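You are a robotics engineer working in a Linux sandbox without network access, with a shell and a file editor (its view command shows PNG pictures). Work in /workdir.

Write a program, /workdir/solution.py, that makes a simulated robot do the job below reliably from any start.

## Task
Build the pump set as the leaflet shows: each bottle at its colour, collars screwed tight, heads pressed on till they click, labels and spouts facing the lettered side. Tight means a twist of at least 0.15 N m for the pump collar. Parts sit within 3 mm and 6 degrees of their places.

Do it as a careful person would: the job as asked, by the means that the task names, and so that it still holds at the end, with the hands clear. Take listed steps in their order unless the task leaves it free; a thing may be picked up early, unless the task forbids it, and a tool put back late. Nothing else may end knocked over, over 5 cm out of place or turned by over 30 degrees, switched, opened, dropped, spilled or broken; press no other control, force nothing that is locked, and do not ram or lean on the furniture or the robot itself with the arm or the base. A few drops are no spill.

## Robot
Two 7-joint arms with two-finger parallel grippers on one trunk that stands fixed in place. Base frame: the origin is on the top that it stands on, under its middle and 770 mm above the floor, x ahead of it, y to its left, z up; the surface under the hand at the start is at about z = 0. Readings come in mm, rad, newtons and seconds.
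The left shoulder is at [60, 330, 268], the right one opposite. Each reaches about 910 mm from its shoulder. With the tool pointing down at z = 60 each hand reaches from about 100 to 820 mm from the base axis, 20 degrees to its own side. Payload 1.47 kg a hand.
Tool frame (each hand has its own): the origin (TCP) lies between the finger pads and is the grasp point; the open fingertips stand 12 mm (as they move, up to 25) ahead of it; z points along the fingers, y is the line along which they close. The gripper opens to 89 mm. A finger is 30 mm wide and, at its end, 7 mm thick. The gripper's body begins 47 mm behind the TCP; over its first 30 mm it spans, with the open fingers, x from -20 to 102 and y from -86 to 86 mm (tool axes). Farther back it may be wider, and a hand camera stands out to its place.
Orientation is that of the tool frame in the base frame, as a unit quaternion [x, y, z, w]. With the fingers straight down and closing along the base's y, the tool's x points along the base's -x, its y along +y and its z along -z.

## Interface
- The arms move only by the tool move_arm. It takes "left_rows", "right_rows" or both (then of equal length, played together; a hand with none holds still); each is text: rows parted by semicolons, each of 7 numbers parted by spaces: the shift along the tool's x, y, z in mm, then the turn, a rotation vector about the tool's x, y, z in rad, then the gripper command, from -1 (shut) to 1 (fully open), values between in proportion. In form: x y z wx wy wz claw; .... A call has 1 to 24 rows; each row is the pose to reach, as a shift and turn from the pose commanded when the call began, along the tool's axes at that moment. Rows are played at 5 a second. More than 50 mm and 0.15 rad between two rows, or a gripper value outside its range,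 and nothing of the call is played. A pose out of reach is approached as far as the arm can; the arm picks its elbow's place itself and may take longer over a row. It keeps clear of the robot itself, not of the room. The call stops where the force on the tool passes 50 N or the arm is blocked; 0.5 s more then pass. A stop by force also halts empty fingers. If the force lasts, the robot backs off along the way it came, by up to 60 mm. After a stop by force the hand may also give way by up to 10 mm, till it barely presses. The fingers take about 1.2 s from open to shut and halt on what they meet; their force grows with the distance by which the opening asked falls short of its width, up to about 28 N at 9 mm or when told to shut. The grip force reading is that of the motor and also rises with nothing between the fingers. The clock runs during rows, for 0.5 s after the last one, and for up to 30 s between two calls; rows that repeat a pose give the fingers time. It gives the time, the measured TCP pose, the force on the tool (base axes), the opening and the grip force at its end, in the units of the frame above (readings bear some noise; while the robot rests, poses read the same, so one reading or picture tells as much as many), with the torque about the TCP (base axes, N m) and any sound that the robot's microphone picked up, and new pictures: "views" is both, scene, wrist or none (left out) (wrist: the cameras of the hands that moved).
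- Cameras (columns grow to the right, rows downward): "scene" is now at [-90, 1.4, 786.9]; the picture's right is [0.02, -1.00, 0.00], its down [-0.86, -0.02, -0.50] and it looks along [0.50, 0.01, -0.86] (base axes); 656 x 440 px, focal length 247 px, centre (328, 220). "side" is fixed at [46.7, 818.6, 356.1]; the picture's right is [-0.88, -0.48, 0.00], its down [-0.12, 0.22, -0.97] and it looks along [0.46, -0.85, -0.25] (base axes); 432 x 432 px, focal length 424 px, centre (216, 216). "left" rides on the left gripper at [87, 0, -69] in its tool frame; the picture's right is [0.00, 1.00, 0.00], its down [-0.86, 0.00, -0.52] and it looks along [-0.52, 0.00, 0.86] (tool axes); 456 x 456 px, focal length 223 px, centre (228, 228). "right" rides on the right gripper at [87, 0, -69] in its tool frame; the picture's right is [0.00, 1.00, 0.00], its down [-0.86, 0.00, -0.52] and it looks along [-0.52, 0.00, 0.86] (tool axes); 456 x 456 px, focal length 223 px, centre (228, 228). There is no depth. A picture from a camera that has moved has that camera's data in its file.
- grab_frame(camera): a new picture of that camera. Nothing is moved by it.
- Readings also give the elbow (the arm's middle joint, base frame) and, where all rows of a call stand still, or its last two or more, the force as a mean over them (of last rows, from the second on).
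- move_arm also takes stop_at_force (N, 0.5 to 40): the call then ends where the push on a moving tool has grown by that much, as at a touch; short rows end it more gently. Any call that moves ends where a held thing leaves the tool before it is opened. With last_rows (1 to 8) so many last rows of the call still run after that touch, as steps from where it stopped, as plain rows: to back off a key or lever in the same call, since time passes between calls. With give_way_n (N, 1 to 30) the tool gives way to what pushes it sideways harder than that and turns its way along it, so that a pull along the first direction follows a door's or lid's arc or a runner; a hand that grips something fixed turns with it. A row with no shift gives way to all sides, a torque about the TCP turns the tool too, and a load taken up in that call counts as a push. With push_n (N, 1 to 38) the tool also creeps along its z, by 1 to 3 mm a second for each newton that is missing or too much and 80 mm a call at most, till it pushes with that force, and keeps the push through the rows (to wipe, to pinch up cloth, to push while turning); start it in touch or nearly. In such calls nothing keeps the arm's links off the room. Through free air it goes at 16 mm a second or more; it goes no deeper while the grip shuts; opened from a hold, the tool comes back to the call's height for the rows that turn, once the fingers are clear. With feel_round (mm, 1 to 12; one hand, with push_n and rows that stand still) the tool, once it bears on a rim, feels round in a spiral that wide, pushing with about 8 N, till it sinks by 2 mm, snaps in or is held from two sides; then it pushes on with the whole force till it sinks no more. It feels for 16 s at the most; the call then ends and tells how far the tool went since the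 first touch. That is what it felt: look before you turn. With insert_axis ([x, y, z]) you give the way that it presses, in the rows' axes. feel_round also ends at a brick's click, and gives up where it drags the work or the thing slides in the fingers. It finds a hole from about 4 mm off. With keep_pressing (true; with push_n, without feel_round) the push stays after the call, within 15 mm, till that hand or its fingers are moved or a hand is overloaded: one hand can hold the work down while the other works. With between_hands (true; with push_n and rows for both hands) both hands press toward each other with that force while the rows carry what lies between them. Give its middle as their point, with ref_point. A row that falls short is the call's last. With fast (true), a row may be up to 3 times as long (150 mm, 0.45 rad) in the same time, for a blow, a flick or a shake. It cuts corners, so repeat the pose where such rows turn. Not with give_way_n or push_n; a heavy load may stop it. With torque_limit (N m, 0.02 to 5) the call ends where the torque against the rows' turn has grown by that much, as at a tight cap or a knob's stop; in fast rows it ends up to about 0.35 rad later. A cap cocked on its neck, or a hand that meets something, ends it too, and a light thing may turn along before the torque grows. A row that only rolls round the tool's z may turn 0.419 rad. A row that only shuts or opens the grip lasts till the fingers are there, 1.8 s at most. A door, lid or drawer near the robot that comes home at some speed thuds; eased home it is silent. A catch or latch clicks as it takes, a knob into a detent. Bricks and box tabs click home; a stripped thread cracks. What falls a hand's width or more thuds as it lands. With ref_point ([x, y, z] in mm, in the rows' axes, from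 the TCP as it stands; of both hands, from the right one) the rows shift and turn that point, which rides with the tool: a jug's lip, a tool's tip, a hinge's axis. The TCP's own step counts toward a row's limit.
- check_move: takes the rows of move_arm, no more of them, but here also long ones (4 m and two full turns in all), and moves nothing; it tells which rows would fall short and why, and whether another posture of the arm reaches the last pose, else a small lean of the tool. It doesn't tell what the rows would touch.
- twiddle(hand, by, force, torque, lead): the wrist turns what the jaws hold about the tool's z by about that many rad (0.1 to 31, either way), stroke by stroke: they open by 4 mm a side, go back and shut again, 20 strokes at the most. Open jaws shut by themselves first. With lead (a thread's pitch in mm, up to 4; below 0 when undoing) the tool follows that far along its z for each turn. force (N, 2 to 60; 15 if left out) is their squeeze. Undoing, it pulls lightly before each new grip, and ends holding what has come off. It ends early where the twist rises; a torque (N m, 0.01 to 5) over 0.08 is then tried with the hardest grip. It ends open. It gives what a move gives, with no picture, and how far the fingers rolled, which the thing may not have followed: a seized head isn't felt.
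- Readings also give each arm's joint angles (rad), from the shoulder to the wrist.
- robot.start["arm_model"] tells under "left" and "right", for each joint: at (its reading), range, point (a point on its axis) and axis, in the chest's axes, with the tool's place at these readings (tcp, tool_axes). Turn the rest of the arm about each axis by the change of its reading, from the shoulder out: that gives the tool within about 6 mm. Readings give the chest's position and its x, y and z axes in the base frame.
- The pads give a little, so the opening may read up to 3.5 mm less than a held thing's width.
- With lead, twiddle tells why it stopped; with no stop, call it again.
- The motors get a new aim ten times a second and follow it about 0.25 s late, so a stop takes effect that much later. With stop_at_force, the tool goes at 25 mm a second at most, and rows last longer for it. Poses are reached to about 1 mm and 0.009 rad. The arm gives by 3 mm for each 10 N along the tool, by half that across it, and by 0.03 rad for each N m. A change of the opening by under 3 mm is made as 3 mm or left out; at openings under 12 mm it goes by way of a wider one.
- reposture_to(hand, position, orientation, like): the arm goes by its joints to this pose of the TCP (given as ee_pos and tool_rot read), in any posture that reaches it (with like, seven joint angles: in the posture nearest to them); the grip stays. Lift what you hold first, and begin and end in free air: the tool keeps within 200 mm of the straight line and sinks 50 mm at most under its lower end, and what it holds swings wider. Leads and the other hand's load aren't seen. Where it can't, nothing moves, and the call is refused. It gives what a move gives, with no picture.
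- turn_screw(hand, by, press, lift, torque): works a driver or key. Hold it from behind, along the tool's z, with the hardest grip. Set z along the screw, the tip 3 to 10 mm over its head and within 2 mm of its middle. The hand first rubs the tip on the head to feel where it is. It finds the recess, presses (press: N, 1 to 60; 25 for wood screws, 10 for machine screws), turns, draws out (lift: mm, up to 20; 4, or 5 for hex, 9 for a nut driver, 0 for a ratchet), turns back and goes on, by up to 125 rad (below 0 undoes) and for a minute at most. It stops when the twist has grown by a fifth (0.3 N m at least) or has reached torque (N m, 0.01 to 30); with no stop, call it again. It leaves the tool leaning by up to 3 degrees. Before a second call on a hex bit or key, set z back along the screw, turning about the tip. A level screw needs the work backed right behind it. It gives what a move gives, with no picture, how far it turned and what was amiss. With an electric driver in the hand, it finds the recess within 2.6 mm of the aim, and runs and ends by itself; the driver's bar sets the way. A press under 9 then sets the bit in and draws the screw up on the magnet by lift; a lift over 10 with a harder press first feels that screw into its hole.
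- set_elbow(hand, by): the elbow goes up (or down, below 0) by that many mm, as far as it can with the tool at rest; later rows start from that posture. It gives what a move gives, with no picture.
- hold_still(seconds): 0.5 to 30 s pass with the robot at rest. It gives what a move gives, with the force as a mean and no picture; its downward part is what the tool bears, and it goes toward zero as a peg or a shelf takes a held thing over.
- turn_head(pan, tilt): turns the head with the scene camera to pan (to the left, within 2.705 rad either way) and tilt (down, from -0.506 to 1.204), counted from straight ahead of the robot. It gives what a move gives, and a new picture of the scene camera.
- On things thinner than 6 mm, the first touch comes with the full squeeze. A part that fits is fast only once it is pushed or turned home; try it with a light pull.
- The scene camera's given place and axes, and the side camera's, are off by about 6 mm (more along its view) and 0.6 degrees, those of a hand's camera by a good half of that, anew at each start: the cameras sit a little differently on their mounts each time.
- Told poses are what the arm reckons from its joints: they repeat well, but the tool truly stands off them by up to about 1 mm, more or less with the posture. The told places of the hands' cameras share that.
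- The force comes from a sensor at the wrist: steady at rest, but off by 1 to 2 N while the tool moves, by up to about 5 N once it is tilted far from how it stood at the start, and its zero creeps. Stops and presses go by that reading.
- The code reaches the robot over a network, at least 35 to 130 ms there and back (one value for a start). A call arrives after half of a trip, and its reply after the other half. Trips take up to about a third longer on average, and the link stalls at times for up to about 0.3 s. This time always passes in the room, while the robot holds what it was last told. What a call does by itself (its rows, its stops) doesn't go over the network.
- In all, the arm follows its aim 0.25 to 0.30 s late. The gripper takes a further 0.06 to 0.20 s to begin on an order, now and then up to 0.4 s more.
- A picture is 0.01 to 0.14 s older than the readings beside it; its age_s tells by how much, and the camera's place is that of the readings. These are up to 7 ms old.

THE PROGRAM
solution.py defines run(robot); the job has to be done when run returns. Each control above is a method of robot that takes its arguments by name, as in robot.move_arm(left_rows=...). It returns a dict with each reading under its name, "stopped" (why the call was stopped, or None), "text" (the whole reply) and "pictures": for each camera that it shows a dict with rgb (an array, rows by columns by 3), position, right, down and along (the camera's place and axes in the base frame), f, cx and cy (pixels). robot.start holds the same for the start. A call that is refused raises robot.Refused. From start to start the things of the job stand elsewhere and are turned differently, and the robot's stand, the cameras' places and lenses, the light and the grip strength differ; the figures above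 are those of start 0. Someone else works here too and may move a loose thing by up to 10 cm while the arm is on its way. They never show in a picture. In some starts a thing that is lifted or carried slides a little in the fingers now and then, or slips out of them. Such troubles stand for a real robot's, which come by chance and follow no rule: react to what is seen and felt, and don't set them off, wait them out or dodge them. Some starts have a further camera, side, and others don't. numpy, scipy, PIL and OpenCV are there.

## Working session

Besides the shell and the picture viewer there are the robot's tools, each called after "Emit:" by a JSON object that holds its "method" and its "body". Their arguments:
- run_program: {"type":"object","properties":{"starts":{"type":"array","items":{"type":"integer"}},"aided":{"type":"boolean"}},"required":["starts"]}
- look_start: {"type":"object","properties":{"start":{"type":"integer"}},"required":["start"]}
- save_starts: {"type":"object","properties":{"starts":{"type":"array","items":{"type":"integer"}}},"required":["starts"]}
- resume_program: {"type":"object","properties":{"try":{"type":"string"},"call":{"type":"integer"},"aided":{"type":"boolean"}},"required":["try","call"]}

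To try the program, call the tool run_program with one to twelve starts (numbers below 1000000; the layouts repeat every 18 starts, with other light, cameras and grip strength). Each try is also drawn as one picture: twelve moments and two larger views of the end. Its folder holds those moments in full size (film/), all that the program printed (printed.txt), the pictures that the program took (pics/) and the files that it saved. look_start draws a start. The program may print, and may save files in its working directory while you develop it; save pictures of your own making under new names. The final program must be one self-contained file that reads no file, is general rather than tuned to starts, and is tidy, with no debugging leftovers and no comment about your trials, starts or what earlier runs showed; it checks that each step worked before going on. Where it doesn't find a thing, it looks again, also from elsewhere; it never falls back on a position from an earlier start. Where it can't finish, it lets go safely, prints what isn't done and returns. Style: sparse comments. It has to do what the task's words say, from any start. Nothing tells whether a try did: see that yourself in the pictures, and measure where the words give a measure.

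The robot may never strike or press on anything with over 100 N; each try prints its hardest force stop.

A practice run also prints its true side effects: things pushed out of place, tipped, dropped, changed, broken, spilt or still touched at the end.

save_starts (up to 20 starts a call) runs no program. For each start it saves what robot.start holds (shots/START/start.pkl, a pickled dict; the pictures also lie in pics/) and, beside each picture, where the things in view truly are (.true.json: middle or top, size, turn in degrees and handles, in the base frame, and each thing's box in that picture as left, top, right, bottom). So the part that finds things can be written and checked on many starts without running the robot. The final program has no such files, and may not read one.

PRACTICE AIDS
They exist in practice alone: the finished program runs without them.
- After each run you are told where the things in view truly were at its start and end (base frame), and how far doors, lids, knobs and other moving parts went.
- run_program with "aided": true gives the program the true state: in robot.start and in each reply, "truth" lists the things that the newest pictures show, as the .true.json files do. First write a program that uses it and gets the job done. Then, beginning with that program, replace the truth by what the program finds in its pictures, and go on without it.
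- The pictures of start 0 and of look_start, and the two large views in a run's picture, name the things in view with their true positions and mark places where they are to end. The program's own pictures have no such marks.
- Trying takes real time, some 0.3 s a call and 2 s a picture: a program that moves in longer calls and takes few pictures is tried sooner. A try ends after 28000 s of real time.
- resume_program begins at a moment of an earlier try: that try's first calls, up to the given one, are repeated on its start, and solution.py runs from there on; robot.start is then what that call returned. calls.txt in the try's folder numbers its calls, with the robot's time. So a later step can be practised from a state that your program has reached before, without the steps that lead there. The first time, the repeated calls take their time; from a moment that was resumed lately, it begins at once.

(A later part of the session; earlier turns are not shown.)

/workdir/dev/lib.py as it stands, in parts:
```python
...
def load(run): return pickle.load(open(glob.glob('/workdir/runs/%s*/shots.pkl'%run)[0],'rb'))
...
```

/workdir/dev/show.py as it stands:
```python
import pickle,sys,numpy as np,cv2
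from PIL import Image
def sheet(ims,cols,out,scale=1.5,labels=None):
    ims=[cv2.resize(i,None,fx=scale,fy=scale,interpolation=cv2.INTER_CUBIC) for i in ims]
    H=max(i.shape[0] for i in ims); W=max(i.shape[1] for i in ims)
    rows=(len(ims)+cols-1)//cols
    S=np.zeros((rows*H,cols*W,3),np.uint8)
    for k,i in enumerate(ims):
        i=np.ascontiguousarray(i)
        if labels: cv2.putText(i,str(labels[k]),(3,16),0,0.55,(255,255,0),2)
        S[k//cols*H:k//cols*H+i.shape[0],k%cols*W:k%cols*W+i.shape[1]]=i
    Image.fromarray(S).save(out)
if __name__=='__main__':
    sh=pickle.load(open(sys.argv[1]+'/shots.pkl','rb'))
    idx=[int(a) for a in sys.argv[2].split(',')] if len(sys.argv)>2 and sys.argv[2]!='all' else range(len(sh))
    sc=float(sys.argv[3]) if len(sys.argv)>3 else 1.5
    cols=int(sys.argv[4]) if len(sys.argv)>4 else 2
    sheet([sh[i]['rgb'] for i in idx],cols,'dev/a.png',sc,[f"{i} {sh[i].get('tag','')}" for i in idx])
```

View /workdir/dev/a.png

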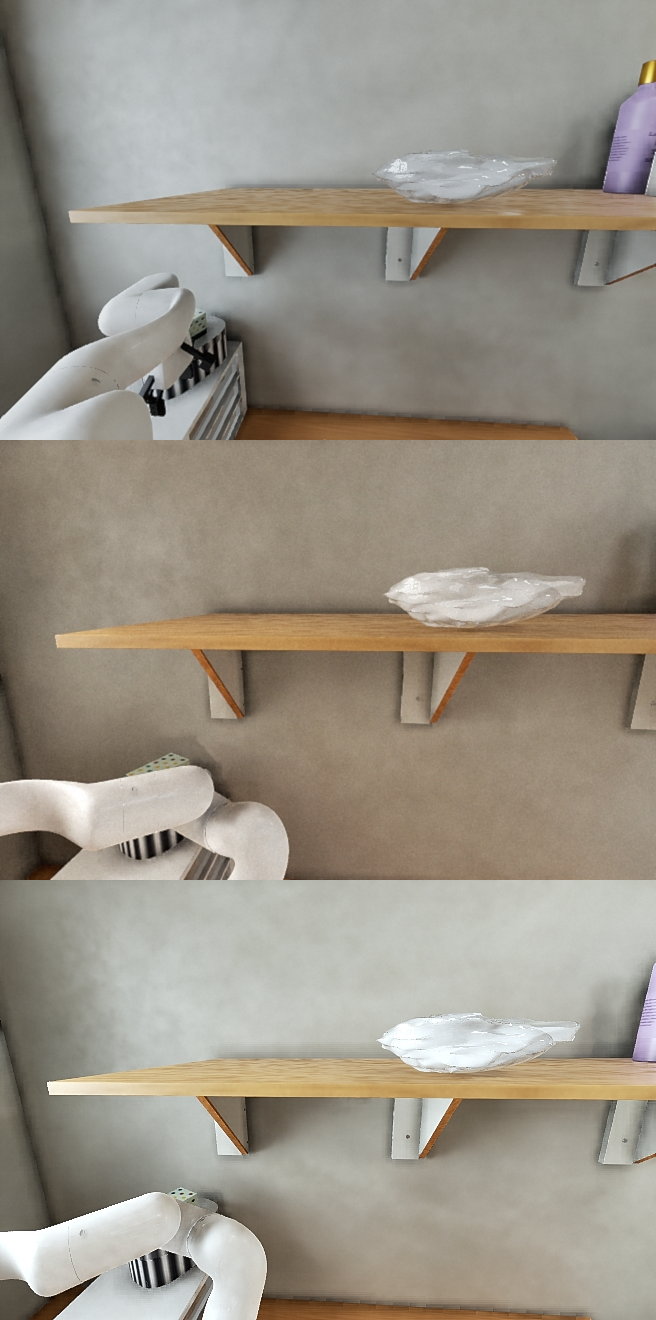

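```bash
cd /workdir; grep -v 'shot\|repo\|travel\|peek' runs/017_start5/log.txt | sed -n 20,175p | cut -c1-200 | sed 's/<install[^ ]*//; s/move move/mv/'
```

```text
 track teal bottle [344.3 256.1  63.7] err [ 0.3  0.1 -0.3] yaw -65.3/-65.0 tilt 0.0/0.0
  #59 [104.8] l mv<pick<fetch p[344.4, 255.8, 142.9] w64.0 F[0, 0, 0]  
    (sup 0.90 n 169)
 track teal bottle [344.2 256.2  63.8] err [ 0.2  0.2 -0.2] yaw -65.4/-65.0 tilt 0.1/0.0
  #61 [105.9] l mv<pick<fetch p[344.5, 256.3, 125.5] w64.0 F[0, 0, 0]  
  #62 [107.6] l mv<pick<fetch p[343.9, 256.2, 97.3] w64.0 F[0, 0, 0] {'stop_at_force': 6} 
  #63 [109.5] l mv<grip<pick<fetch p[343.9, 256.4, 98.2] w48.1 F[0, 0, 0]  
  #64 [110.7] l mv<pick<fetch p[343.5, 256.6, 117.9] w48.1 F[0, 0, -1]  
    (sup 0.83 n 237)
 load teal bottle slid [ 0.7 -0.4 -0.2] [-0.2 -0.2  0. ] [260.1  39.2 256. ] err [ 0.1  0.2 -0. ] yaw -0.6/-1.0 tilt 0.7/1.0
    (sup 0.98 n 441)
 caddy [333.   39.2  20. ] err [0.  0.2 0. ] yaw -0.6/-1.0 tilt 0.0/0.0
  #68 [116.9] l mv<insert p[258.9, 40.6, 139.4] w48.1 F[0, 0, -1]  
    (sup 0.84 n 239)
 load teal bottle slid [ 0.9 -0.5 -0.1] [-0.3 -0.3 -0. ] [259.5  40.7 105.2] err [ 0.5 -0.3  0.2] yaw -0.7/-1.0 tilt 0.3/0.0
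    (sup 1.00 n 529)
 caddy [333.1  38.9  19.7] err [ 0.1 -0.1 -0.3] yaw -0.6/-1.0 tilt 0.0/0.0
  #70 [118.1] l mv<insert p[258.4, 40.1, 138.9] w48.1 F[0, 0, -1]  
  #71 [120.5] l mv<insert p[258.9, 40.3, 102.3] w48.1 F[0, 0, 1] {'stop_at_force': 4} stopped in row 8 (left hand): the force on the tool changed by as much as was asked;
  #72 [121.7] l mv<grip<let_go<insert p[258.9, 40.3, 102.3] w63.6 F[0, 0, 0]  
  #73 [123.3] l mv<let_go<insert p[258.5, 39.5, 146.9] w63.6 F[0, 0, 0]  
    (sup 1.00 n 538)
 caddy [333.2  39.   19.6] err [ 0.2  0.  -0.4] yaw -0.6/-1.0 tilt 0.0/0.0
 on_seat teal bottle 0 sup 0.95 n 139 off [-0.1  0.1  0.4] [259.1  40.1  68. ] err [1.1 0.1 0. ] yaw -0.6/-1.0 tilt 0.2/0.0
== call 74 t 123 cpu 22 install ['purple bottle', 1]
 examined purple bottle [464.  232.4   7.9] yaw -97.1 tilt 0.0
 plan purple bottle ('left', np.float64(0.1), 'to put it in its place', 'lean 0', array([ 0.24, -0.21, -0.  ,  2.09, -0.  ,  1.27,  1.68]))
    (sup 0.94 n 87)
 track purple bottle [463.  233.1  64. ] err [-1.   0.1  0. ] yaw -96.2/-97.0 tilt 0.0/0.0
  #78 [129.4] l mv<pick<fetch p[464.8, 232.7, 143.5] w63.6 F[0, 0, 0]  
    (sup 0.88 n 169)
 track purple bottle [463.6 233.2  64.1] err [-0.4  0.2  0.1] yaw -96.6/-97.0 tilt 0.0/0.0
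  #80 [130.5] l mv<pick<fetch p[463.6, 232.9, 125.7] w63.6 F[0, 0, 0]  
  #81 [132.2] l mv<pick<fetch p[463.5, 232.9, 98.6] w63.6 F[0, 0, 0] {'stop_at_force': 6} 
  #82 [134.1] l mv<grip<pick<fetch p[463.5, 232.9, 98.7] w48.1 F[0, 0, 0]  
  #83 [136.0] l mv<pick<fetch p[463.0, 233.2, 117.9] w48.1 F[0, 0, -1]  
    (sup 0.85 n 237)
 load purple bottle slid [ 0.  -0.2 -0.4] [-0.1 -0.2 -0. ] [333.4  38.8 255.6] err [-0.6 -0.2  0.6] yaw -0.5/-1.0 tilt 0.1/0.0
    (sup 1.00 n 214)
 caddy [333.1  39.   19.6] err [ 0.1  0.  -0.4] yaw -0.6/-1.0 tilt 0.0/0.0
  #87 [144.9] l mv<insert p[333.3, 38.6, 138.7] w48.1 F[0, 0, -1]  
    (sup 0.89 n 236)
 load purple bottle slid [ 0.3 -0.  -0.5] [-0.1 -0.4 -0.1] [333.3  38.8 104.1] err [-0.7 -0.2  0.1] yaw -1.1/-1.0 tilt 0.4/0.0
    (sup 0.91 n 184)
 caddy [333.   39.   19.6] err [-0.  -0.  -0.4] yaw -0.5/-1.0 tilt 0.0/0.0
  #89 [145.8] l mv<insert p[333.8, 39.6, 139.7] w48.1 F[0, 0, -1]  
  #90 [148.3] l mv<insert p[332.6, 38.5, 103.0] w48.1 F[0, 0, 0] {'stop_at_force': 4} stopped in row 8 (left hand): the force on the tool changed by as much as was asked;
  #91 [149.5] l mv<grip<let_go<insert p[332.6, 38.5, 102.9] w63.6 F[0, 0, 0]  
  #92 [151.1] l mv<let_go<insert p[332.6, 38.4, 147.9] w63.6 F[0, 0, 0]  
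    (sup 0.95 n 349)
 caddy [332.9  38.9  19.5] err [-0.1 -0.1 -0.5] yaw -0.7/-1.0 tilt 0.0/0.0
 on_seat purple bottle 1 sup 0.94 n 137 off [-0.2 -0.1  0.2] [332.7  38.8  67.8] err [-0.3 -0.2 -0.2] yaw -0.9/0.0 tilt 0.1/0.0
== call 93 t 151 cpu 22 install ['orange bottle', 2]
 examined orange bottle [252.  220.8   7.9] yaw -95.7 tilt 0.0
 plan orange bottle ('right', np.float64(1.4), 'to put it in its place', 'lean 0', array([ 1.24,  0.38, -0.  ,  1.37,  0.  ,  1.39, -0.24]))
    (sup 0.89 n 89)
 track orange bottle [252.3 221.2  64. ] err [ 0.3  0.2 -0. ] yaw -95.4/-96.0 tilt 0.1/0.0
  #99 [163.8] r mv<pick<fetch p[252.1, 222.2, 142.3] w64.0 F[0, 0, 1]  
    (sup 0.91 n 175)
 track orange bottle [252.8 221.4  64.1] err [0.8 0.4 0.1] yaw -94.8/-96.0 tilt 0.2/0.0
  #101 [164.9] r mv<pick<fetch p[253.5, 221.8, 126.5] w64.0 F[0, 0, 1]  
  #102 [166.6] r mv<pick<fetch p[252.2, 221.3, 97.8] w64.0 F[0, 0, 1] {'stop_at_force': 6} 
  #103 [168.6] r mv<grip<pick<fetch p[252.1, 221.3, 98.1] w48.1 F[0, 0, 1]  
  #104 [169.7] r mv<pick<fetch p[252.4, 220.8, 118.8] w48.1 F[0, 0, 0]  
    (sup 0.88 n 254)
 load orange bottle slid [-0.1  0.2  0.1] [ 0.  -0.1  0. ] [406.5  38.5 255.7] err [ 0.5 -0.5  0.7] yaw -0.8/-1.0 tilt 0.2/0.0
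    (sup 0.95 n 307)
 caddy [333.9  38.5  19.5] err [ 0.9 -0.5 -0.5] yaw -0.7/-1.0 tilt 0.0/0.0
  #108 [177.0] r mv<insert p[408.2, 37.2, 139.1] w48.1 F[0, 0, 0]  
    (sup 0.91 n 254)
 load orange bottle slid [-0.9  0.2  0.3] [-0.   0.1 -0.1] [407.4  37.5 105.3] err [-0.6  0.5  1.3] yaw -1.0/-1.0 tilt 0.1/0.0
    (sup 0.91 n 322)
 caddy [334.   38.6  19.5] err [ 1.  -0.4 -0.5] yaw -0.7/-1.0 tilt 0.0/0.0
  #110 [177.9] r mv<insert p[409.0, 37.6, 137.9] w48.1 F[0, 0, 0]  
  #111 [180.4] r mv<insert p[408.1, 37.3, 102.2] w48.1 F[0, 0, 1] {'stop_at_force': 4} stopped in row 8 (right hand): the force on the tool changed by as much as was aske
  #112 [182.3] r mv<grip<let_go<insert p[408.2, 37.1, 103.2] w63.6 F[0, 0, 1]  
  #113 [183.9] r mv<let_go<insert p[408.7, 37.0, 147.9] w63.6 F[0, 0, 0]  
    (sup 0.90 n 366)
 caddy [334.5  38.7  19.4] err [ 1.5 -0.3 -0.6] yaw -0.7/-1.0 tilt 0.0/0.0
 on_seat orange bottle 2 sup 0.92 n 142 off [-0.  -0.4  0.7] [408.4  37.3  68.2] err [0.4 0.3 0.2] yaw -1.3/-1.0 tilt 0.1/0.0
== call 114 t 184 cpu 23 check_labels []
    (sup 0.75 n 282)
 caddy [334.   39.1  19.4] err [ 1.   0.1 -0.6] yaw -0.7/-1.0 tilt 0.0/0.0
== call 118 t 192 cpu 23 install ['pump', 0]
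 examined pump [ 475.9 -160.7  111.7] yaw -89.5 tilt 0.0
 plan pump ('right', np.float64(0.1), 'to put it in its place', 'lean 0', array([ 0.39, -0.1 , -0.  ,  1.88, -0.  ,  1.37,  1.95]))
    (sup 0.97 n 30)
 track pump [ 476.  -160.9   81. ] err [ 1.  -0.9  0. ] yaw -89.6/-90.0 tilt 0.0/0.0
  #122 [196.5] r mv<pick<fetch p[476.1, -160.0, 186.1] w30.7 F[0, 0, 1]  
    (sup 0.76 n 50)
 track pump [ 475.6 -160.6   81. ] err [ 0.6 -0.6  0. ] yaw -89.4/-90.0 tilt 0.1/0.0
  #124 [197.6] r mv<pick<fetch p[475.1, -160.9, 169.0] w30.7 F[0, 0, 1]  
  #125 [199.3] r mv<pick<fetch p[475.2, -160.4, 141.5] w30.7 F[0, 0, 1] {'stop_at_force': 6} 
  #126 [200.5] r mv<grip<pick<fetch p[475.1, -160.5, 141.3] w14.4 F[0, 0, 1]  
  #127 [201.7] r mv<pick<fetch p[475.5, -160.5, 161.8] w14.4 F[0, 0, 1]  
    (sup 0.82 n 80)
 load pump slid [-0.1 -0.2 -0.1] [-0.3  0.2  0. ] [259.2  39.7 265.3] err [ 0.2 -0.3 -0.7] yaw -0.6/-1.0 tilt 0.3/1.0
    (sup 0.89 n 265)
 caddy [334.   38.9  19.4] err [ 1.  -0.1 -0.6] yaw -0.8/-1.0 tilt 0.0/0.0
 on_seat teal bottle 0 sup 0.96 n 67 off [-0.5  0.4  0. ] [259.5  40.3  67.5] err [ 1.5  0.3 -0.5] yaw -0.2/-1.0 tilt 0.0/0.0
  #131 [206.3] r mv<insert p[260.3, 40.2, 258.9] w14.4 F[0, 0, 1]  
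    (sup 0.76 n 82)
 load pump slid [-0.1 -0.2 -0.2] [-0.4  0.2  0. ] [260.3  40.  198.4] err [ 0.3  0.  -0.6] yaw -0.7/-1.0 tilt 0.1/0.0
    (sup 0.89 n 283)
 caddy [334.2  39.1  19.4] err [ 1.2  0.1 -0.6] yaw -0.7/-1.0 tilt 0.0/0.0
 on_seat teal bottle 0 sup 0.82 n 67 off [-0.   0.3  0. ] [260.1  40.3  67.5] err [ 2.1  0.3 -0.5] yaw -0.3/-1.0 tilt 0.0/0.0
  #133 [207.2] r mv<insert p[260.4, 40.3, 259.3] w14.4 F[0, 0, 0]  
  #134 [212.5] r mv<insert p[260.3, 40.2, 153.3] w14.4 F[0, 0, 2] {'stop_at_force': 4} stopped in row 22 (right hand): the force on the tool changed by as much as was ask
  #135 [213.7] r mv<grip<let_go<insert p[260.3, 40.1, 153.2] w30.0 F[0, 0, 1]  
  #136 [215.2] r mv<let_go<insert p[259.7, 40.3, 198.3] w30.0 F[0, 0, 0]  
    (sup 0.89 n 335)
 caddy [333.9  38.9  19.5] err [ 0.9 -0.1 -0.5] yaw -0.7/-1.0 tilt 0.0/0.0
 on_seat pump 0 sup 0.88 n 56 off [ 0.4 -0.  -0.4] [260.3  39.8  92.4] err [ 0.3 -0.2 -0.6] yaw -1.1/-1.0 tilt 0.0/0.0
== call 137 t 215 cpu 24 install ['pump', 1]
 examined pump [ 476.4 -222.6  111.7] yaw -89.5 tilt 0.0
 plan pump ('right', np.float64(0.1), 'to put it in its place', 'lean 0', array([ 0.25, -0.17, -0.  ,  1.94, -0.  ,  1.37,  0.64]))
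    (sup 1.00 n 28)
 track pump [ 476.7 -222.8   81. ] err [ 1.7 -0.8  0. ] yaw -89.5/-90.0 tilt 0.0/0.0
  #141 [221.4] r mv<pick<fetch p[476.8, -225.0, 186.3] w30.0 F[0, 0, 1]  
    (sup 0.85 n 48)
 track pump [ 476.  -222.7   81. ] err [ 1.  -0.7  0. ] yaw -89.6/-90.0 tilt 0.0/0.0
  #143 [222.5] r mv<pick<fetch p[475.7, -222.2, 169.0] w30.0 F[0, 0, 1]  
  #144 [224.2] r mv<pick<fetch p[476.6, -222.6, 141.6] w30.0 F[0, 0, 1] {'stop_at_force': 6} 
  #145 [225.6] r mv<grip<pick<fetch p[476.6, -222.6, 141.5] w14.4 F[0, 0, 1]  
  #146 [226.8] r mv<pick<fetch p[475.6, -222.8, 162.1] w14.4 F[0, 0, 1]  
    (sup 0.69 n 81)
 load pump slid [ 0.1  0.1 -0.4] [-0.2 -0.1 -0. ] [334.3  37.8 264.3] err [ 1.3 -0.2 -0.7] yaw -0.9/-1.0 tilt 0.4/0.0
    (sup 0.77 n 197)
 caddy [334.3  38.7  19.5] err [ 1.3 -0.3 -0.5] yaw -0.6/-1.0 tilt 0.0/0.0
 on_seat purple bottle 1 sup 0.93 n 57 off [-0.4 -0.3  0. ] [333.9  38.4  67.6] err [ 0.9 -0.6 -0.4] yaw -0.4/0.0 tilt 0.0/0.0
  #150 [232.9] r mv<insert p[333.6, 39.6, 260.1] w14.4 F[0, 0, 1]  
    (sup 0.68 n 81)
 load pump slid [ 0.1  0.  -0.5] [-0.4 -0.  -0. ] [333.6  39.8 199.2] err [ 0.6 -0.2 -0.8] yaw -0.3/0.0 tilt 0.1/0.0
    (sup 0.80 n 214)
 caddy [333.9  38.6  19.5] err [ 0.9 -0.4 -0.5] yaw -0.6/-1.0 tilt 0.0/0.0
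 on_seat purple bottle 1 sup 0.95 n 55 off [-0.1 -0.3  0. ] [333.8  38.3  67.6] err [ 0.8 -0.7 -0.4] yaw -0.4/0.0 tilt 0.0/0.0
  #152 [233.8] r mv<insert p[333.4, 38.3, 260.0] w14.4 F[0, 0, 1]  
  #153 [239.1] r mv<insert p[334.7, 37.5, 153.6] w14.4 F[0, 0, 1] {'stop_at_force': 4} stopped in row 22 (right hand): the force on the tool changed by as much as was ask
  #154 [240.3] r mv<grip<let_go<insert p[334.7, 37.5, 153.5] w30.3 F[0, 0, 1]  
  #155 [241.9] r mv<let_go<insert p[334.4, 37.5, 198.7] w30.3 F[0, 0, 0]  
    (sup 0.79 n 262)
 caddy [333.9  38.4  19.4] err [ 0.9 -0.6 -0.6] yaw -0.7/-1.0 tilt 0.0/0.0
 on_seat pump 1 sup 0.96 n 55 off [ 1.1 -0.6  1. ] [334.9  37.8  93.7] err [0.9 0.8 0.7] yaw -0.8/-1.0 tilt 0.1/0.0
== call 156 t 242 cpu 25 install ['pump', 2]
 examined pump [ 476.7 -284.8  111.7] yaw -89.5 tilt 0.0
 plan pump ('right', np.float64(0.1), 'to put it in its place', 'lean 0', array([ 0.11, -0.2 , -0.  ,  1.98, -0.  ,  1.37, -0.29]))
    (sup 0.96 n 28)
 track pump [ 476.5 -284.9   81.1] err [ 0.5 -0.9  0.1] yaw -89.5/-90.0 tilt 0.1/0.0
  #160 [247.9] r mv<pick<fetch p[476.4, -286.0, 187.9] w30.3 F[0, 0, 0]  
    (sup 0.96 n 47)
 track pump [ 476.4 -285.    81. ] err [ 0.4 -1.   0. ] yaw -89.7/-90.0 tilt 0.0/0.0
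  #162 [249.0] r mv<pick<fetch p[476.6, -284.7, 169.2] w30.3 F[1, 0, 1]  
  #163 [250.7] r mv<pick<fetch p[476.3, -284.9, 141.3] w30.3 F[0, 0, 1] {'stop_at_force': 6} 
  #164 [252.1] r mv<grip<pick<fetch p[476.4, -284.9, 141.4] w14.4 F[0, 0, 1]  
  #165 [253.5] r mv<pick<fetch p[476.3, -285.2, 161.6] w14.4 F[0, 0, 0]  
    (sup 0.73 n 81)
```

```bash
cd /workdir; grep -v 'shot\|repo\|travel\|peek\|(sup\| caddy' runs/017_start5/log.txt | awk '/== call.*collar/{f=1} f' | cut -c1-230 | sed 's/<install[^ ]*//; s/move move/mv/; s/the force on the tool changed by as much as was asked.*/TOUCH/' | head -135
```

```text
== call 175 t 267 cpu 25 install ['collar', 0]
 examined collar [ 390.7 -161.4    8. ] yaw -1.5 tilt 0.0
 plan collar ('right', np.float64(0.1), 'to put it in its place', 'lean 0', array([ 0.47, -0.33, -0.  ,  2.37, -0.  ,  1.1 , -2.25]))
 track collar [ 390.2 -161.3   18. ] err [ 0.2 -0.3 -0. ] yaw -1.5/-90.0 tilt 0.0/0.0
  #179 [272.1] r mv<pick<fetch p[389.7, -161.1, 81.6] w45.1 F[0, 0, 1]  
 track collar [ 390.2 -160.8   18.2] err [0.2 0.2 0.2] yaw -1.4/-90.0 tilt 0.0/0.0
  #181 [273.2] r mv<pick<fetch p[391.0, -160.6, 66.3] w45.1 F[0, 0, 1]  
  #182 [275.0] r mv<pick<fetch p[389.8, -160.5, 37.1] w45.1 F[0, 0, 1] {'stop_at_force': 6} 
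  #183 [276.4] r mv<grip<pick<fetch p[389.8, -160.4, 37.0] w33.7 F[0, 0, 1]  
  #184 [277.6] r mv<pick<fetch p[390.2, -161.0, 57.3] w33.7 F[0, 0, 0]  
 load collar slid [0.5 0.  0.7] [-0.3 -0.7 -0. ] [260.7  39.5 210.7] err [-0.3  0.5  0.7] yaw 29.4/-59.0 tilt 1.0/0.0
 on_seat pump 0 sup 0.91 n 45 off [0.1 0.4 0. ] [260.4  40.   92.7] err [ 0.4  0.  -0.3] yaw -0.7/-1.0 tilt 0.1/0.0
  #188 [283.2] r mv<insert p[260.0, 40.2, 197.1] w33.7 F[0, 0, 1]  
 load collar slid [0.6 0.  0.7] [-0.3 -0.8 -0. ] [260.   40.4 178.5] err [0.  0.4 0.5] yaw 29.3/-59.0 tilt 0.1/1.0
 on_seat pump 0 sup 0.94 n 32 off [0.1 0.4 0. ] [260.1  40.2  92.7] err [ 0.1  0.2 -0.3] yaw -0.7/-1.0 tilt 0.1/0.0
  #190 [284.1] r mv<insert p[260.0, 40.2, 197.1] w33.7 F[0, 0, 0]  
  #191 [287.0] r mv<insert p[260.3, 40.4, 152.6] w33.7 F[0, 0, 1] {'stop_at_force': 4} stopped in row 11 (right hand): TOUCH
  #192 [290.6] r move press<insert p[259.9, 40.2, 144.5] w33.7 F[0, 0, 2] {'push_n': 8, 'feel_round': 3.5} the right tool went since the first touch: [-0.9, -0.4, -7.3] | stopped in row 12 (right hand): it sa
  #193 [291.8] r mv<grip<let_go<insert p[259.9, 40.2, 144.4] w44.8 F[0, 0, 1]  
  #194 [293.4] r mv<let_go<insert p[260.4, 40.8, 190.1] w44.8 F[0, 0, 1]  
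 on_seat collar 0 sup 0.93 n 123 off [-1.2 -0.4 -0.3] [259.2  39.6 125. ] err [ 1.2  0.6 -1. ] yaw -2.0/-62.0 tilt 0.1/0.0
== call 195 t 293 cpu 26 tighten [0]
  #199 [296.6] r mv<regrip<tighten<persist<run<ru p[259.7, 39.9, 189.7] w44.8 F[0, 0, 1]  
 on_seat collar 0 sup 0.82 n 120 off [-1.1 -0.4 -0.4] [259.2  39.7 125. ] err [ 1.2  0.7 -1. ] yaw 0.3/-62.0 tilt 0.1/0.0
  #201 [297.7] r mv<regrip<tighten<persist<run<ru p[259.1, 39.9, 172.2] w44.8 F[0, 0, 2]  
  #202 [299.4] r mv<regrip<tighten<persist<run<ru p[259.6, 39.5, 143.6] w44.8 F[0, 0, 1] {'stop_at_force': 6} 
  #203 [300.6] r mv<grip<regrip<tighten<persist<r p[258.9, 39.5, 144.3] w34.0 F[0, 0, 1]  
  #204 [305.0] r move roll<tighten<persist<run<run<<modu p[259.7, 40.1, 141.4] w34.0 F[0, -1, 4] {'push_n': 4, 'torque_limit': 0.18} 
  #205 [306.2] r mv<grip<tighten<persist<run<run< p[259.5, 40.0, 139.6] w45.1 F[0, 0, 1]  
  #206 [309.4] r move roll<tighten<persist<run<run<<modu p[259.4, 39.5, 139.6] w45.1 F[0, 0, 1]  
  #207 [310.8] r mv<grip<tighten<persist<run<run< p[259.4, 39.7, 139.7] w34.0 F[0, 0, 1]  
  #208 [315.6] r move roll<tighten<persist<run<run<<modu p[259.5, 39.8, 137.0] w34.0 F[-1, 0, 4] {'push_n': 4, 'torque_limit': 0.18} 
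  #209 [316.8] r mv<grip<tighten<persist<run<run< p[259.6, 39.8, 136.0] w45.1 F[0, 0, 1]  
  #210 [320.0] r move roll<tighten<persist<run<run<<modu p[259.4, 40.1, 136.8] w45.1 F[0, 0, 1]  
  #211 [321.2] r mv<grip<tighten<persist<run<run< p[259.3, 39.5, 136.6] w34.0 F[0, 0, 1]  
  #212 [324.5] r move roll<tighten<persist<run<run<<modu p[259.5, 39.5, 134.1] w33.7 F[0, 0, 1] {'push_n': 4, 'torque_limit': 0.18} stopped in row 14 (right hand): the torque grew by the amount asked; the commanded pose is now the
  #213 [336.6] r twid tighten<persist<run<run<<module><_ p[259.4, 39.6, 134.0] w50.0 F[0, 0, 1] {'by': 4, 'torque': 0.25, 'lead': 3} fingers rolled: 0.14 | strokes: 2 | stopped: the twist at the wrist rose to the torque asked for
  #214 [338.2] r mv<tighten<persist<run<run<<modu p[259.3, 39.6, 179.0] w50.0 F[0, 0, 1]  
 on_seat collar 0 sup 0.86 n 116 off [ 0.3 -0.4  0.8] [260.1  39.5 120.2] err [ 1.1 -0.5  0.2] yaw -0.2/-71.0 tilt 0.1/0.0
== call 215 t 338 cpu 27 install ['collar', 1]
 examined collar [ 426.3 -217.5    8.2] yaw 5.7 tilt 0.0
 plan collar ('right', np.float64(4.6), 'to put it in its place', 'lean 14', array([ 0.33, -0.52, -0.  ,  2.59, -0.08,  0.83,  0.28]))
 track collar [ 425.9 -217.8   18.2] err [0.9 0.2 0.2] yaw 5.6/58.0 tilt 0.0/0.0
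  #219 [344.1] r mv<pick<fetch p[413.4, -219.6, 81.6] w45.1 F[0, -1, 0]  
!! Surprise ('the collar has moved',) setback<track<pick<fetch
  #221 [345.6] l mv<grip<survey<persist<run<run<< p[230.2, 520.5, 399.4] w88.8 F[0, 0, 0]  
  #237 [366.9] r mv<grip<survey<persist<run<run<< p[230.4, -520.3, 399.8] w88.8 F[0, 0, 1]  
     collar [ 331.4 -334.1    5. ] yaw -5.2 tilt 22.6 False
     collar [ 426.2 -218.     7.5] yaw -2.8 tilt 0.0 True
     head [ 316.6 -286.     6.3] yaw -89.1 tilt 0.0 True
     head [ 285.2 -153.8    6.7] yaw 149.6 tilt 0.0 True
     head [ 262.7 -203.4    6.1] yaw 46.0 tilt 0.0 True
 examined collar [ 330.8 -334.6    5.8] yaw 0.6 tilt 20.8
 plan collar ('right', np.float64(1.3), 'to put it in its place', 'lean 9', array([-0.17, -0.59,  0.  ,  2.54,  0.12,  1.3 , -1.41]))
 track collar [ 330.6 -338.3   15.1] err [ 0.6 -0.3  0.1] yaw 0.6/102.0 tilt 20.8/21.0
  #268 [415.9] r mv<pick<fetch p[334.6, -350.9, 78.4] w44.8 F[0, 0, 1]  
 track collar [ 330.8 -338.3   15.2] err [ 0.8 -0.3  0.2] yaw 0.9/102.0 tilt 20.5/21.0
  #270 [417.1] r mv<pick<fetch p[333.4, -348.0, 61.8] w44.8 F[0, 1, 1]  
  #271 [418.8] r mv<pick<fetch p[331.5, -344.7, 32.6] w44.8 F[0, 0, 1] {'stop_at_force': 6} 
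  #272 [420.2] r mv<grip<pick<fetch p[331.8, -344.8, 33.3] w34.0 F[0, 0, 1]  
  #273 [421.4] r mv<pick<fetch p[331.9, -344.6, 53.5] w34.0 F[0, 0, 1]  
 load collar slid [ 0.2 -0.   0.2] [-0.1  0.2  0. ] [334.3  39.6 211.4] err [ 1.3 -0.4  0.4] yaw 29.3/130.0 tilt 0.1/1.0
 on_seat pump 1 sup 0.98 n 51 off [ 0.8 -0.5  0. ] [334.8  37.7  93.3] err [0.8 0.7 0.3] yaw -0.7/-1.0 tilt 0.0/0.0
  #277 [426.6] r mv<insert p[333.6, 37.1, 198.3] w34.0 F[0, 0, 1]  
 load collar slid [ 0.2 -0.   0.2] [-0.   0.3  0. ] [333.9  36.7 178.7] err [ 0.9 -0.3 -0.3] yaw 29.2/130.0 tilt 0.3/1.0
 on_seat pump 1 sup 0.98 n 50 off [ 0.6 -0.2  0. ] [334.5  37.7  93.2] err [0.5 0.7 0.2] yaw -0.7/-1.0 tilt 0.0/0.0
  #279 [427.6] r mv<insert p[334.4, 38.2, 198.1] w34.0 F[0, 0, 1]  
  #280 [430.5] r mv<insert p[334.5, 38.2, 152.9] w34.0 F[0, 0, 1] {'stop_at_force': 4} stopped in row 12 (right hand): TOUCH
  #281 [448.1] r move press<insert p[334.5, 39.3, 142.8] w33.7 F[-1, -2, 8] {'push_n': 8, 'feel_round': 3.5} the right tool went since the first touch: [-0.3, -0.4, -2.5]
  #282 [449.7] r mv<grip<let_go<insert p[334.4, 39.4, 142.8] w44.8 F[0, 0, 0]  
  #283 [451.3] r mv<let_go<insert p[332.9, 50.6, 182.3] w44.8 F[0, 0, 0]  
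 on_seat collar 1 sup 0.86 n 111 off [ 0.6  0.7 -0.6] [334.6  38.5 125.1] err [ 0.6 -0.5 -0.9] yaw -0.8/132.0 tilt 0.0/0.0
== call 284 t 451 cpu 40 tighten [1]
  #288 [455.1] r mv<regrip<tighten<persist<run<ru p[333.6, 39.5, 191.0] w44.8 F[0, 0, 2]  
 on_seat collar 1 sup 0.86 n 120 off [0.6 0.6 0.3] [334.6  39.1 126. ] err [ 0.6  0.1 -0. ] yaw -0.9/132.0 tilt 0.0/0.0
  #290 [456.2] r mv<regrip<tighten<persist<run<ru p[334.4, 38.6, 172.2] w44.8 F[0, 0, 1]  
  #291 [457.9] r mv<regrip<tighten<persist<run<ru p[334.3, 39.0, 145.2] w44.8 F[0, 0, 1] {'stop_at_force': 6} 
  #292 [459.3] r mv<grip<regrip<tighten<persist<r p[334.3, 39.1, 145.5] w33.7 F[0, 0, 1]  
  #293 [462.9] r move roll<tighten<persist<run<run<<modu p[334.4, 39.4, 143.9] w33.7 F[-1, -1, 4] {'push_n': 4, 'torque_limit': 0.18} 
  #294 [463.9] r mv<grip<tighten<persist<run<run< p[334.2, 39.4, 142.8] w44.8 F[0, 0, 1]  
  #295 [467.1] r move roll<tighten<persist<run<run<<modu p[333.5, 39.5, 143.5] w44.8 F[0, 0, 0]  
  #296 [468.3] r mv<grip<tighten<persist<run<run< p[333.9, 39.5, 143.4] w33.7 F[0, 0, 1]  
  #297 [472.9] r move roll<tighten<persist<run<run<<modu p[333.7, 39.0, 140.9] w33.7 F[0, 0, 2] {'push_n': 4, 'torque_limit': 0.18} 
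  #298 [474.1] r mv<grip<tighten<persist<run<run< p[333.7, 39.1, 140.9] w44.8 F[0, 0, 1]  
  #299 [477.2] r move roll<tighten<persist<run<run<<modu p[333.6, 39.3, 140.3] w44.8 F[0, 0, 1]  
  #300 [478.6] r mv<grip<tighten<persist<run<run< p[333.8, 39.1, 140.5] w33.7 F[0, 0, 1]  
  #301 [482.8] r move roll<tighten<persist<run<run<<modu p[333.5, 39.3, 138.0] w33.7 F[0, 0, 1] {'push_n': 4, 'torque_limit': 0.18} stopped in row 18 (right hand): the torque grew by the amount asked; the commanded pose is now the
  #302 [495.3] r twid tighten<persist<run<run<<module><_ p[333.4, 39.5, 138.0] w51.1 F[0, 0, 1] {'by': 4, 'torque': 0.25, 'lead': 3} fingers rolled: 0.192 | strokes: 2 | stopped: the twist at the wrist rose to the torque asked for
  #303 [496.9] r mv<tighten<persist<run<run<<modu p[333.3, 39.4, 183.3] w51.1 F[0, 0, 1]  
 on_seat collar 1 sup 0.87 n 114 off [ 0.1 -0.3  0.1] [334.2  38.4 119.8] err [ 0.2 -0.6 -0.2] yaw -0.3/119.0 tilt 0.0/0.0
== call 304 t 497 cpu 41 install ['collar', 2]
 examined collar [ 426.2 -218.     7.5] yaw -2.8 tilt 0.0
 plan collar ('right', np.float64(4.1), 'to put it in its place', 'lean 14', array([ 0.4 , -0.51, -0.04,  2.57, -0.16,  0.85, -2.64]))
 track collar [ 426.1 -218.1   17.5] err [ 1.1 -0.1 -0.5] yaw -2.8/58.0 tilt 0.0/0.0
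  #308 [505.4] r mv<pick<fetch p[413.9, -218.2, 80.6] w45.1 F[0, -1, 0]  
 track collar [ 426.1 -217.5   17.7] err [ 1.1  0.5 -0.3] yaw -2.6/58.0 tilt 0.0/0.0
  #310 [506.5] r mv<pick<fetch p[418.4, -217.3, 65.3] w45.1 F[0, -1, 1]  
  #311 [508.3] r mv<pick<fetch p[426.4, -217.7, 37.7] w45.1 F[1, -1, 1] {'stop_at_force': 6} 
  #312 [509.5] r mv<grip<pick<fetch p[426.3, -218.0, 37.3] w34.0 F[0, -1, 0]  
  #313 [510.7] r mv<pick<fetch p[425.1, -217.9, 56.9] w34.0 F[0, -1, 0]  
 load collar slid [-0.7  0.2  0.2] [ 0. -1. -0.] [408.2  36.5 212.1] err [ 1.2 -0.5  0.1] yaw -0.8/59.0 tilt 1.2/0.0
 on_seat pump 2 sup 0.96 n 53 off [ 0.2 -0.9  0. ] [408.1  36.9  93. ] err [ 1.1 -0.1  0. ] yaw -0.7/-1.0 tilt 0.0/0.0
  #317 [516.3] r mv<insert p[407.7, 38.5, 196.7] w34.0 F[0, -1, 0]  
 load collar slid [-1.1  0.2  0.4] [ 0.  -0.8 -0. ] [406.6  38.8 177.3] err [ 0.6 -0.2 -0.7] yaw -0.6/60.0 tilt 0.4/1.0
 on_seat pump 2 sup 1.00 n 44 off [ 0.2 -0.9  0. ] [407.9  37.   92.8] err [ 0.9 -0.  -0.2] yaw -0.8/-1.0 tilt 0.0/0.0
  #319 [517.2] r mv<insert p[408.9, 36.5, 198.2] w34.0 F[0, -1, 1]  
  #320 [520.5] r mv<insert p[408.9, 37.3, 145.3] w34.0 F[0, -1, 1] {'stop_at_force': 4} stopped in row 12 (right hand): TOUCH
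  #321 [521.8] r mv<grip<let_go<insert p[409.0, 37.3, 145.2] w45.1 F[0, -1, 1]  
  #322 [523.4] r mv<let_go<insert p[398.6, 37.7, 189.2] w45.1 F[0, -1, 0]  
 on_seat collar 2 sup 0.98 n 117 off [-0.3 -0.4  1.3] [407.1  37.6 126.7] err [0.1 0.6 0.7] yaw -0.4/60.0 tilt 0.1/0.0
== call 323 t 523 cpu 42 tighten [2]
  #327 [526.6] r mv<regrip<tighten<persist<run<ru p[408.3, 38.0, 190.2] w45.1 F[0, 0, 1]  
 on_seat collar 2 sup 0.94 n 121 off [-0.1 -0.4  1. ] [407.6  37.8 126.5] err [0.6 0.8 0.5] yaw -1.1/60.0 tilt 0.0/0.0
  #329 [527.8] r mv<regrip<tighten<persist<run<ru p[407.9, 37.4, 173.5] w45.1 F[0, 0, 1]  
  #330 [529.5] r mv<regrip<tighten<persist<run<ru p[407.8, 38.4, 146.0] w45.1 F[0, 0, 1] {'stop_at_force': 6} 
  #331 [530.7] r mv<grip<regrip<tighten<persist<r p[407.7, 38.4, 145.8] w33.7 F[0, 0, 1]  
  #332 [534.9] r move roll<tighten<persist<run<run<<modu p[407.8, 37.5, 143.5] w33.7 F[-1, 0, 4] {'push_n': 4, 'torque_limit': 0.18} 
  #333 [535.9] r mv<grip<tighten<persist<run<run< p[407.3, 38.0, 141.9] w44.8 F[0, 0, 1]  
  #334 [539.1] r move roll<tighten<persist<run<run<<modu p[407.3, 38.1, 141.8] w44.8 F[0, 0, 1]  
  #335 [540.3] r mv<grip<tighten<persist<run<run< p[407.4, 37.7, 142.0] w33.7 F[0, 0, 1]  
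  #336 [545.1] r move roll<tighten<persist<run<run<<modu p[407.5, 37.6, 139.8] w33.7 F[0, 0, 4] {'push_n': 4, 'torque_limit': 0.18} 
  #337 [546.3] r mv<grip<tighten<persist<run<run< p[407.6, 37.6, 138.6] w45.1 F[0, 0, 1]  
  #338 [549.5] r move roll<tighten<persist<run<run<<modu p[407.4, 37.8, 139.1] w44.8 F[0, 0, 1]  
  #339 [550.9] r mv<grip<tighten<persist<run<run< p[407.6, 37.8, 139.1] w34.0 F[0, 0, 1]  
  #340 [554.2] r move roll<tighten<persist<run<run<<modu p[408.1, 37.8, 137.2] w33.7 F[1, 0, 1] {'push_n': 4, 'torque_limit': 0.18} stopped in row 14 (right hand): the torque grew by the amount asked; the commanded pose is now the
  #341 [566.7] r twid tighten<persist<run<run<<module><_ p[407.8, 37.8, 137.0] w50.3 F[0, 0, 1] {'by': 4, 'torque': 0.25, 'lead': 3} fingers rolled: 0.192 | strokes: 2 | stopped: the twist at the wrist rose to the torque asked for
  #342 [568.3] r mv<tighten<persist<run<run<<modu p[407.8, 38.0, 182.2] w50.3 F[0, 0, 1]  
 on_seat collar 2 sup 0.86 n 114 off [0.4 0.1 0.8] [407.9  37.9 120.3] err [ 0.9 -0.1  0.3] yaw -0.8/47.0 tilt 0.1/0.0
== call 343 t 568 cpu 42 install ['head', 0]
 examined head [ 316.6 -286.     6.3] yaw -89.1 tilt 0.0
 plan head ('right', np.float64(1.5), 'to put it in its place', 'lean 0', array([ 0.17, -0.77,  0.  ,  2.66,  0.  ,  1.25,  0.15]))
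 track head [ 302.4 -285.9   17.7] err [ 0.4  0.1 -1.3] yaw -89.5/-90.0 tilt 0.0/0.0
  #347 [572.9] r mv<pick<fetch p[316.5, -285.4, 86.8] w36.3 F[0, 0, 1]  
 track head [ 302.6 -286.3   17.8] err [ 0.6 -0.3 -1.2] yaw -89.2/-90.0 tilt 0.0/0.0
  #349 [574.0] r mv<pick<fetch p[316.2, -286.4, 69.4] w36.3 F[0, 0, 1]  
```

```bash
cd /workdir; grep -n -B4 '!! Surp' runs/017_start5/log.txt | cut -c1-150; cd dev; python3 - <<'EOF'
from lib import *
sh=pickle.load(open('/workdir/runs/017_start5/shots.pkl','rb'))
i=[k for k,s in enumerate(sh) if s['call']==220][0]
sheet([sh[i-1]['rgb'],sh[i]['rgb']],2,'a.png',1.4)
EOF
cd ..; grep -v 'shot\|travel\|peek\|(sup\| caddy' runs/017_start1/log.txt | awk '/== call.*head., 2/{f=1} f' | cut -c1-200 | sed 's/<install[^ ]*//; s/move move/mv/; s/the force on the tool changed by as much as was asked.*/TOUCH/; s/stops so far[^|]*//' | grep -v '^!!' | head -60
```

```text
384- track collar [ 425.9 -217.8   18.2] err [0.9 0.2 0.2] yaw 5.6/58.0 tilt 0.0/0.0
385-  #219 [344.1] r move move<pick<fetch<install<persist<ru p[413.4, -219.6, 81.6] w45.1 F[0, -1, 0]  
386-  #220 shot 54 right look<pick<fetch<install<persist<run<run<<module><_run_code<_run_module
387-    (sup 0.00 n 0)
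388:!! Surprise ('the collar has moved',) setback<track<pick<fetch<install<persist<run<run<<module><_run_code<_r
== call 360 t 628 cpu 50 install ['head', 2]
 examined head [ 198.  -201.5   22.3] yaw -17.4 tilt 178.3
 plan head ('left', np.float64(6.0), 'to pass it to the other hand', 'lean 2', array([ 1.3 ,  0.27,  0.  ,  1.71,  0.03,  1.17, -2.16]))
 track head [ 203.  -188.4   10.7] err [ 1.  -0.4 -0.3] yaw -17.6/-18.0 tilt 178.4/180.0
  #382 [672.9] l mv<pick<fetch p[202.3, -201.7, 84.7] w27.3 F[0, 0, 0]  
 track head [ 203.3 -188.5   10.7] err [ 1.3 -0.5 -0.3] yaw -17.7/-18.0 tilt 178.6/180.0
  #384 [674.8] l mv<pick<fetch p[198.6, -201.3, 68.0] w27.3 F[0, 0, 0]  
  #385 [676.5] l mv<pick<fetch p[200.3, -201.4, 40.9] w27.3 F[0, 0, 0] {'stop_at_force': 6} 
  #386 [677.9] l mv<grip<pick<fetch p[200.4, -201.4, 41.0] w18.1 F[0, 0, 0]  
  #387 [679.1] l mv<pick<fetch p[200.3, -201.9, 60.5] w18.1 F[0, 0, 0]  
 load head slid [-0.  -0.   0.3] [-0.1  0.5 -5.1] [331.   -9.1 333.9] err [-1.  -0.1 -0.1] yaw 179.5/177.0 tilt 90.2/89.0
  #392 [686.0] r mv<grip<hand_over p[281.1, -623.4, 447.8] w38.1 F[-7, 4, 6]  
 load head slid [ 0.1 -0.1  0.5] [-0.1  1.4 -5.9] [330.   -9.6 333.6] err [-1.  -0.6 -0.4] yaw 179.0/177.0 tilt 90.2/90.0
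  #396 [691.5] r mv<grip<hand_over p[284.7, -613.1, 445.2] w37.3 F[-6, 2, 4]  
 load head slid [ 0.1 -0.1  0.6] [-0.   2.  -6.1] [329.6  -9.8 333.5] err [-0.4 -0.8 -0.5] yaw 179.3/178.0 tilt 90.2/90.0
  #400 [696.9] r mv<grip<hand_over p[287.5, -608.5, 443.9] w36.7 F[-5, 2, 4]  
 load head slid [-0.  -0.1  0.6] [-0.   2.4 -6.3] [330.1  -9.7 333.7] err [-0.9 -0.7 -0.3] yaw 179.5/179.0 tilt 90.2/90.0
  #404 [702.5] r mv<grip<hand_over p[291.1, -602.1, 441.8] w36.7 F[-5, 3, 3]  
 load head slid [-0.  -0.1  0.6] [ 0.   2.5 -6.3] [330.   -9.8 333.8] err [-1.  -0.8 -0.2] yaw 179.8/179.0 tilt 89.8/89.0
  #408 [708.1] r mv<grip<hand_over p[294.1, -596.5, 440.2] w37.3 F[-6, 3, 4]  
  #411 [715.4] r mv<hand_over p[330.0, -107.1, 320.1] w36.7 F[0, 0, 1]  
 load head slid [-0.1 -0.1  0.6] [ 0.   2.7 -6.3] [330.1  -9.6 333.5] err [-0.9 -0.6 -0.5] yaw 179.6/179.0 tilt 89.8/89.0
  #413 [717.0] r mv<hand_over p[329.7, -64.2, 319.9] w36.7 F[0, -1, 1]  
  #414 [718.7] r mv<hand_over p[330.1, -36.1, 319.0] w36.7 F[-1, 0, 1] {'stop_at_force': 5} 
  #415 [719.9] r mv<grip<hand_over p[330.3, -36.2, 319.1] w24.8 F[0, 0, 1]  
  #416 [721.1] l mv<grip<let_go<hand_over p[329.3, 20.2, 319.6] w26.7 F[-1, 1, 0]  
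  #417 [722.9] l mv<let_go<hand_over p[327.6, 66.2, 319.9] w26.7 F[-1, 1, 0]  
  #418 [723.7] l mv<hand_over p[325.6, 95.5, 319.2] w26.7 F[-1, 1, 0]  
 load head slid [-0.1 -0.2  0.2] [0.3 0.  0. ] [394.8 148.1 211.5] err [-1.2  0.1  1.5] yaw 88.5/89.0 tilt 0.3/0.0
 on_seat collar 2 sup 0.87 n 92 off [-0.3 -0.1  0. ] [379.3 148.6 119.9] err [-0.7 -0.4 -0.1] yaw 88.5/-133.0 tilt 0.1/0.0
  #423 [737.7] r mv<insert p[378.1, 148.5, 207.0] w24.8 F[-1, -1, 1]  
 load head slid [-0.1 -0.2  0.1] [ 1.4  0.1 -0.3] [392.6 147.9 180.1] err [-0.4 -0.1  1.1] yaw 88.2/89.0 tilt 1.0/0.0
 on_seat collar 2 sup 0.89 n 99 off [-0.3 -0.1  0. ] [379.7 148.7 119.9] err [-0.3 -0.3 -0.1] yaw 88.4/-133.0 tilt 0.1/0.0
  #425 [738.6] r mv<insert p[378.5, 149.2, 207.1] w24.8 F[-1, 0, 1]  
  #426 [740.1] r mv<insert p[378.4, 149.4, 195.4] w24.8 F[0, -1, 0] {'stop_at_force': 4} | stopped in row 5 (right hand): the force o
  #427 [757.5] r move press<insert p[378.1, 149.7, 192.0] w24.8 F[-2, -2, 10] {'push_n': 25, 'feel_round': 3} the right tool went since the first touch: [-0.7, -0.6, -2.1] | stop
  #428 [760.5] r move press<insert p[381.2, 151.2, 163.2] w24.3 F[-2, -5, 26] {'push_n': 36} heard: snap | 
  #429 [762.2] r mv<grip<let_go<insert p[381.3, 151.2, 163.1] w36.7 F[0, -1, 1]  
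  #430 [763.8] r mv<let_go<insert p[376.1, 148.2, 188.2] w36.7 F[0, -1, 1]  
 on_seat head 2 sup 0.67 n 92 off [-0.4 -0.   0.4] [393.4 148.8 160.4] err [-0.6  0.8  0.4] yaw 89.2/89.0 tilt 0.1/2.0
== call 431 t 764 cpu 70 point_spout [0]
 on_seat head 0 sup 0.96 n 23 off [0.  0.  0.2] [389.6   0.6 160.2] err [0.6 0.6 0.2] yaw 86.8/88.0 tilt 0.1/1.0
== call 438 t 775 cpu 71 point_spout [1]
 on_seat head 1 sup 0.95 n 57 off [0.1 0.  0.4] [391.9  74.7 160.4] err [-0.1  0.7  0.4] yaw 87.4/87.0 tilt 0.1/3.0
== call 442 t 778 cpu 71 point_spout [2]
 on_seat head 2 sup 0.89 n 19 off [-0.   0.  -0.2] [393.3 148.9 159.9] err [-0.7  0.9 -0.1] yaw 89.0/89.0 tilt 0.1/2.0
end t 784 cpu 71
```

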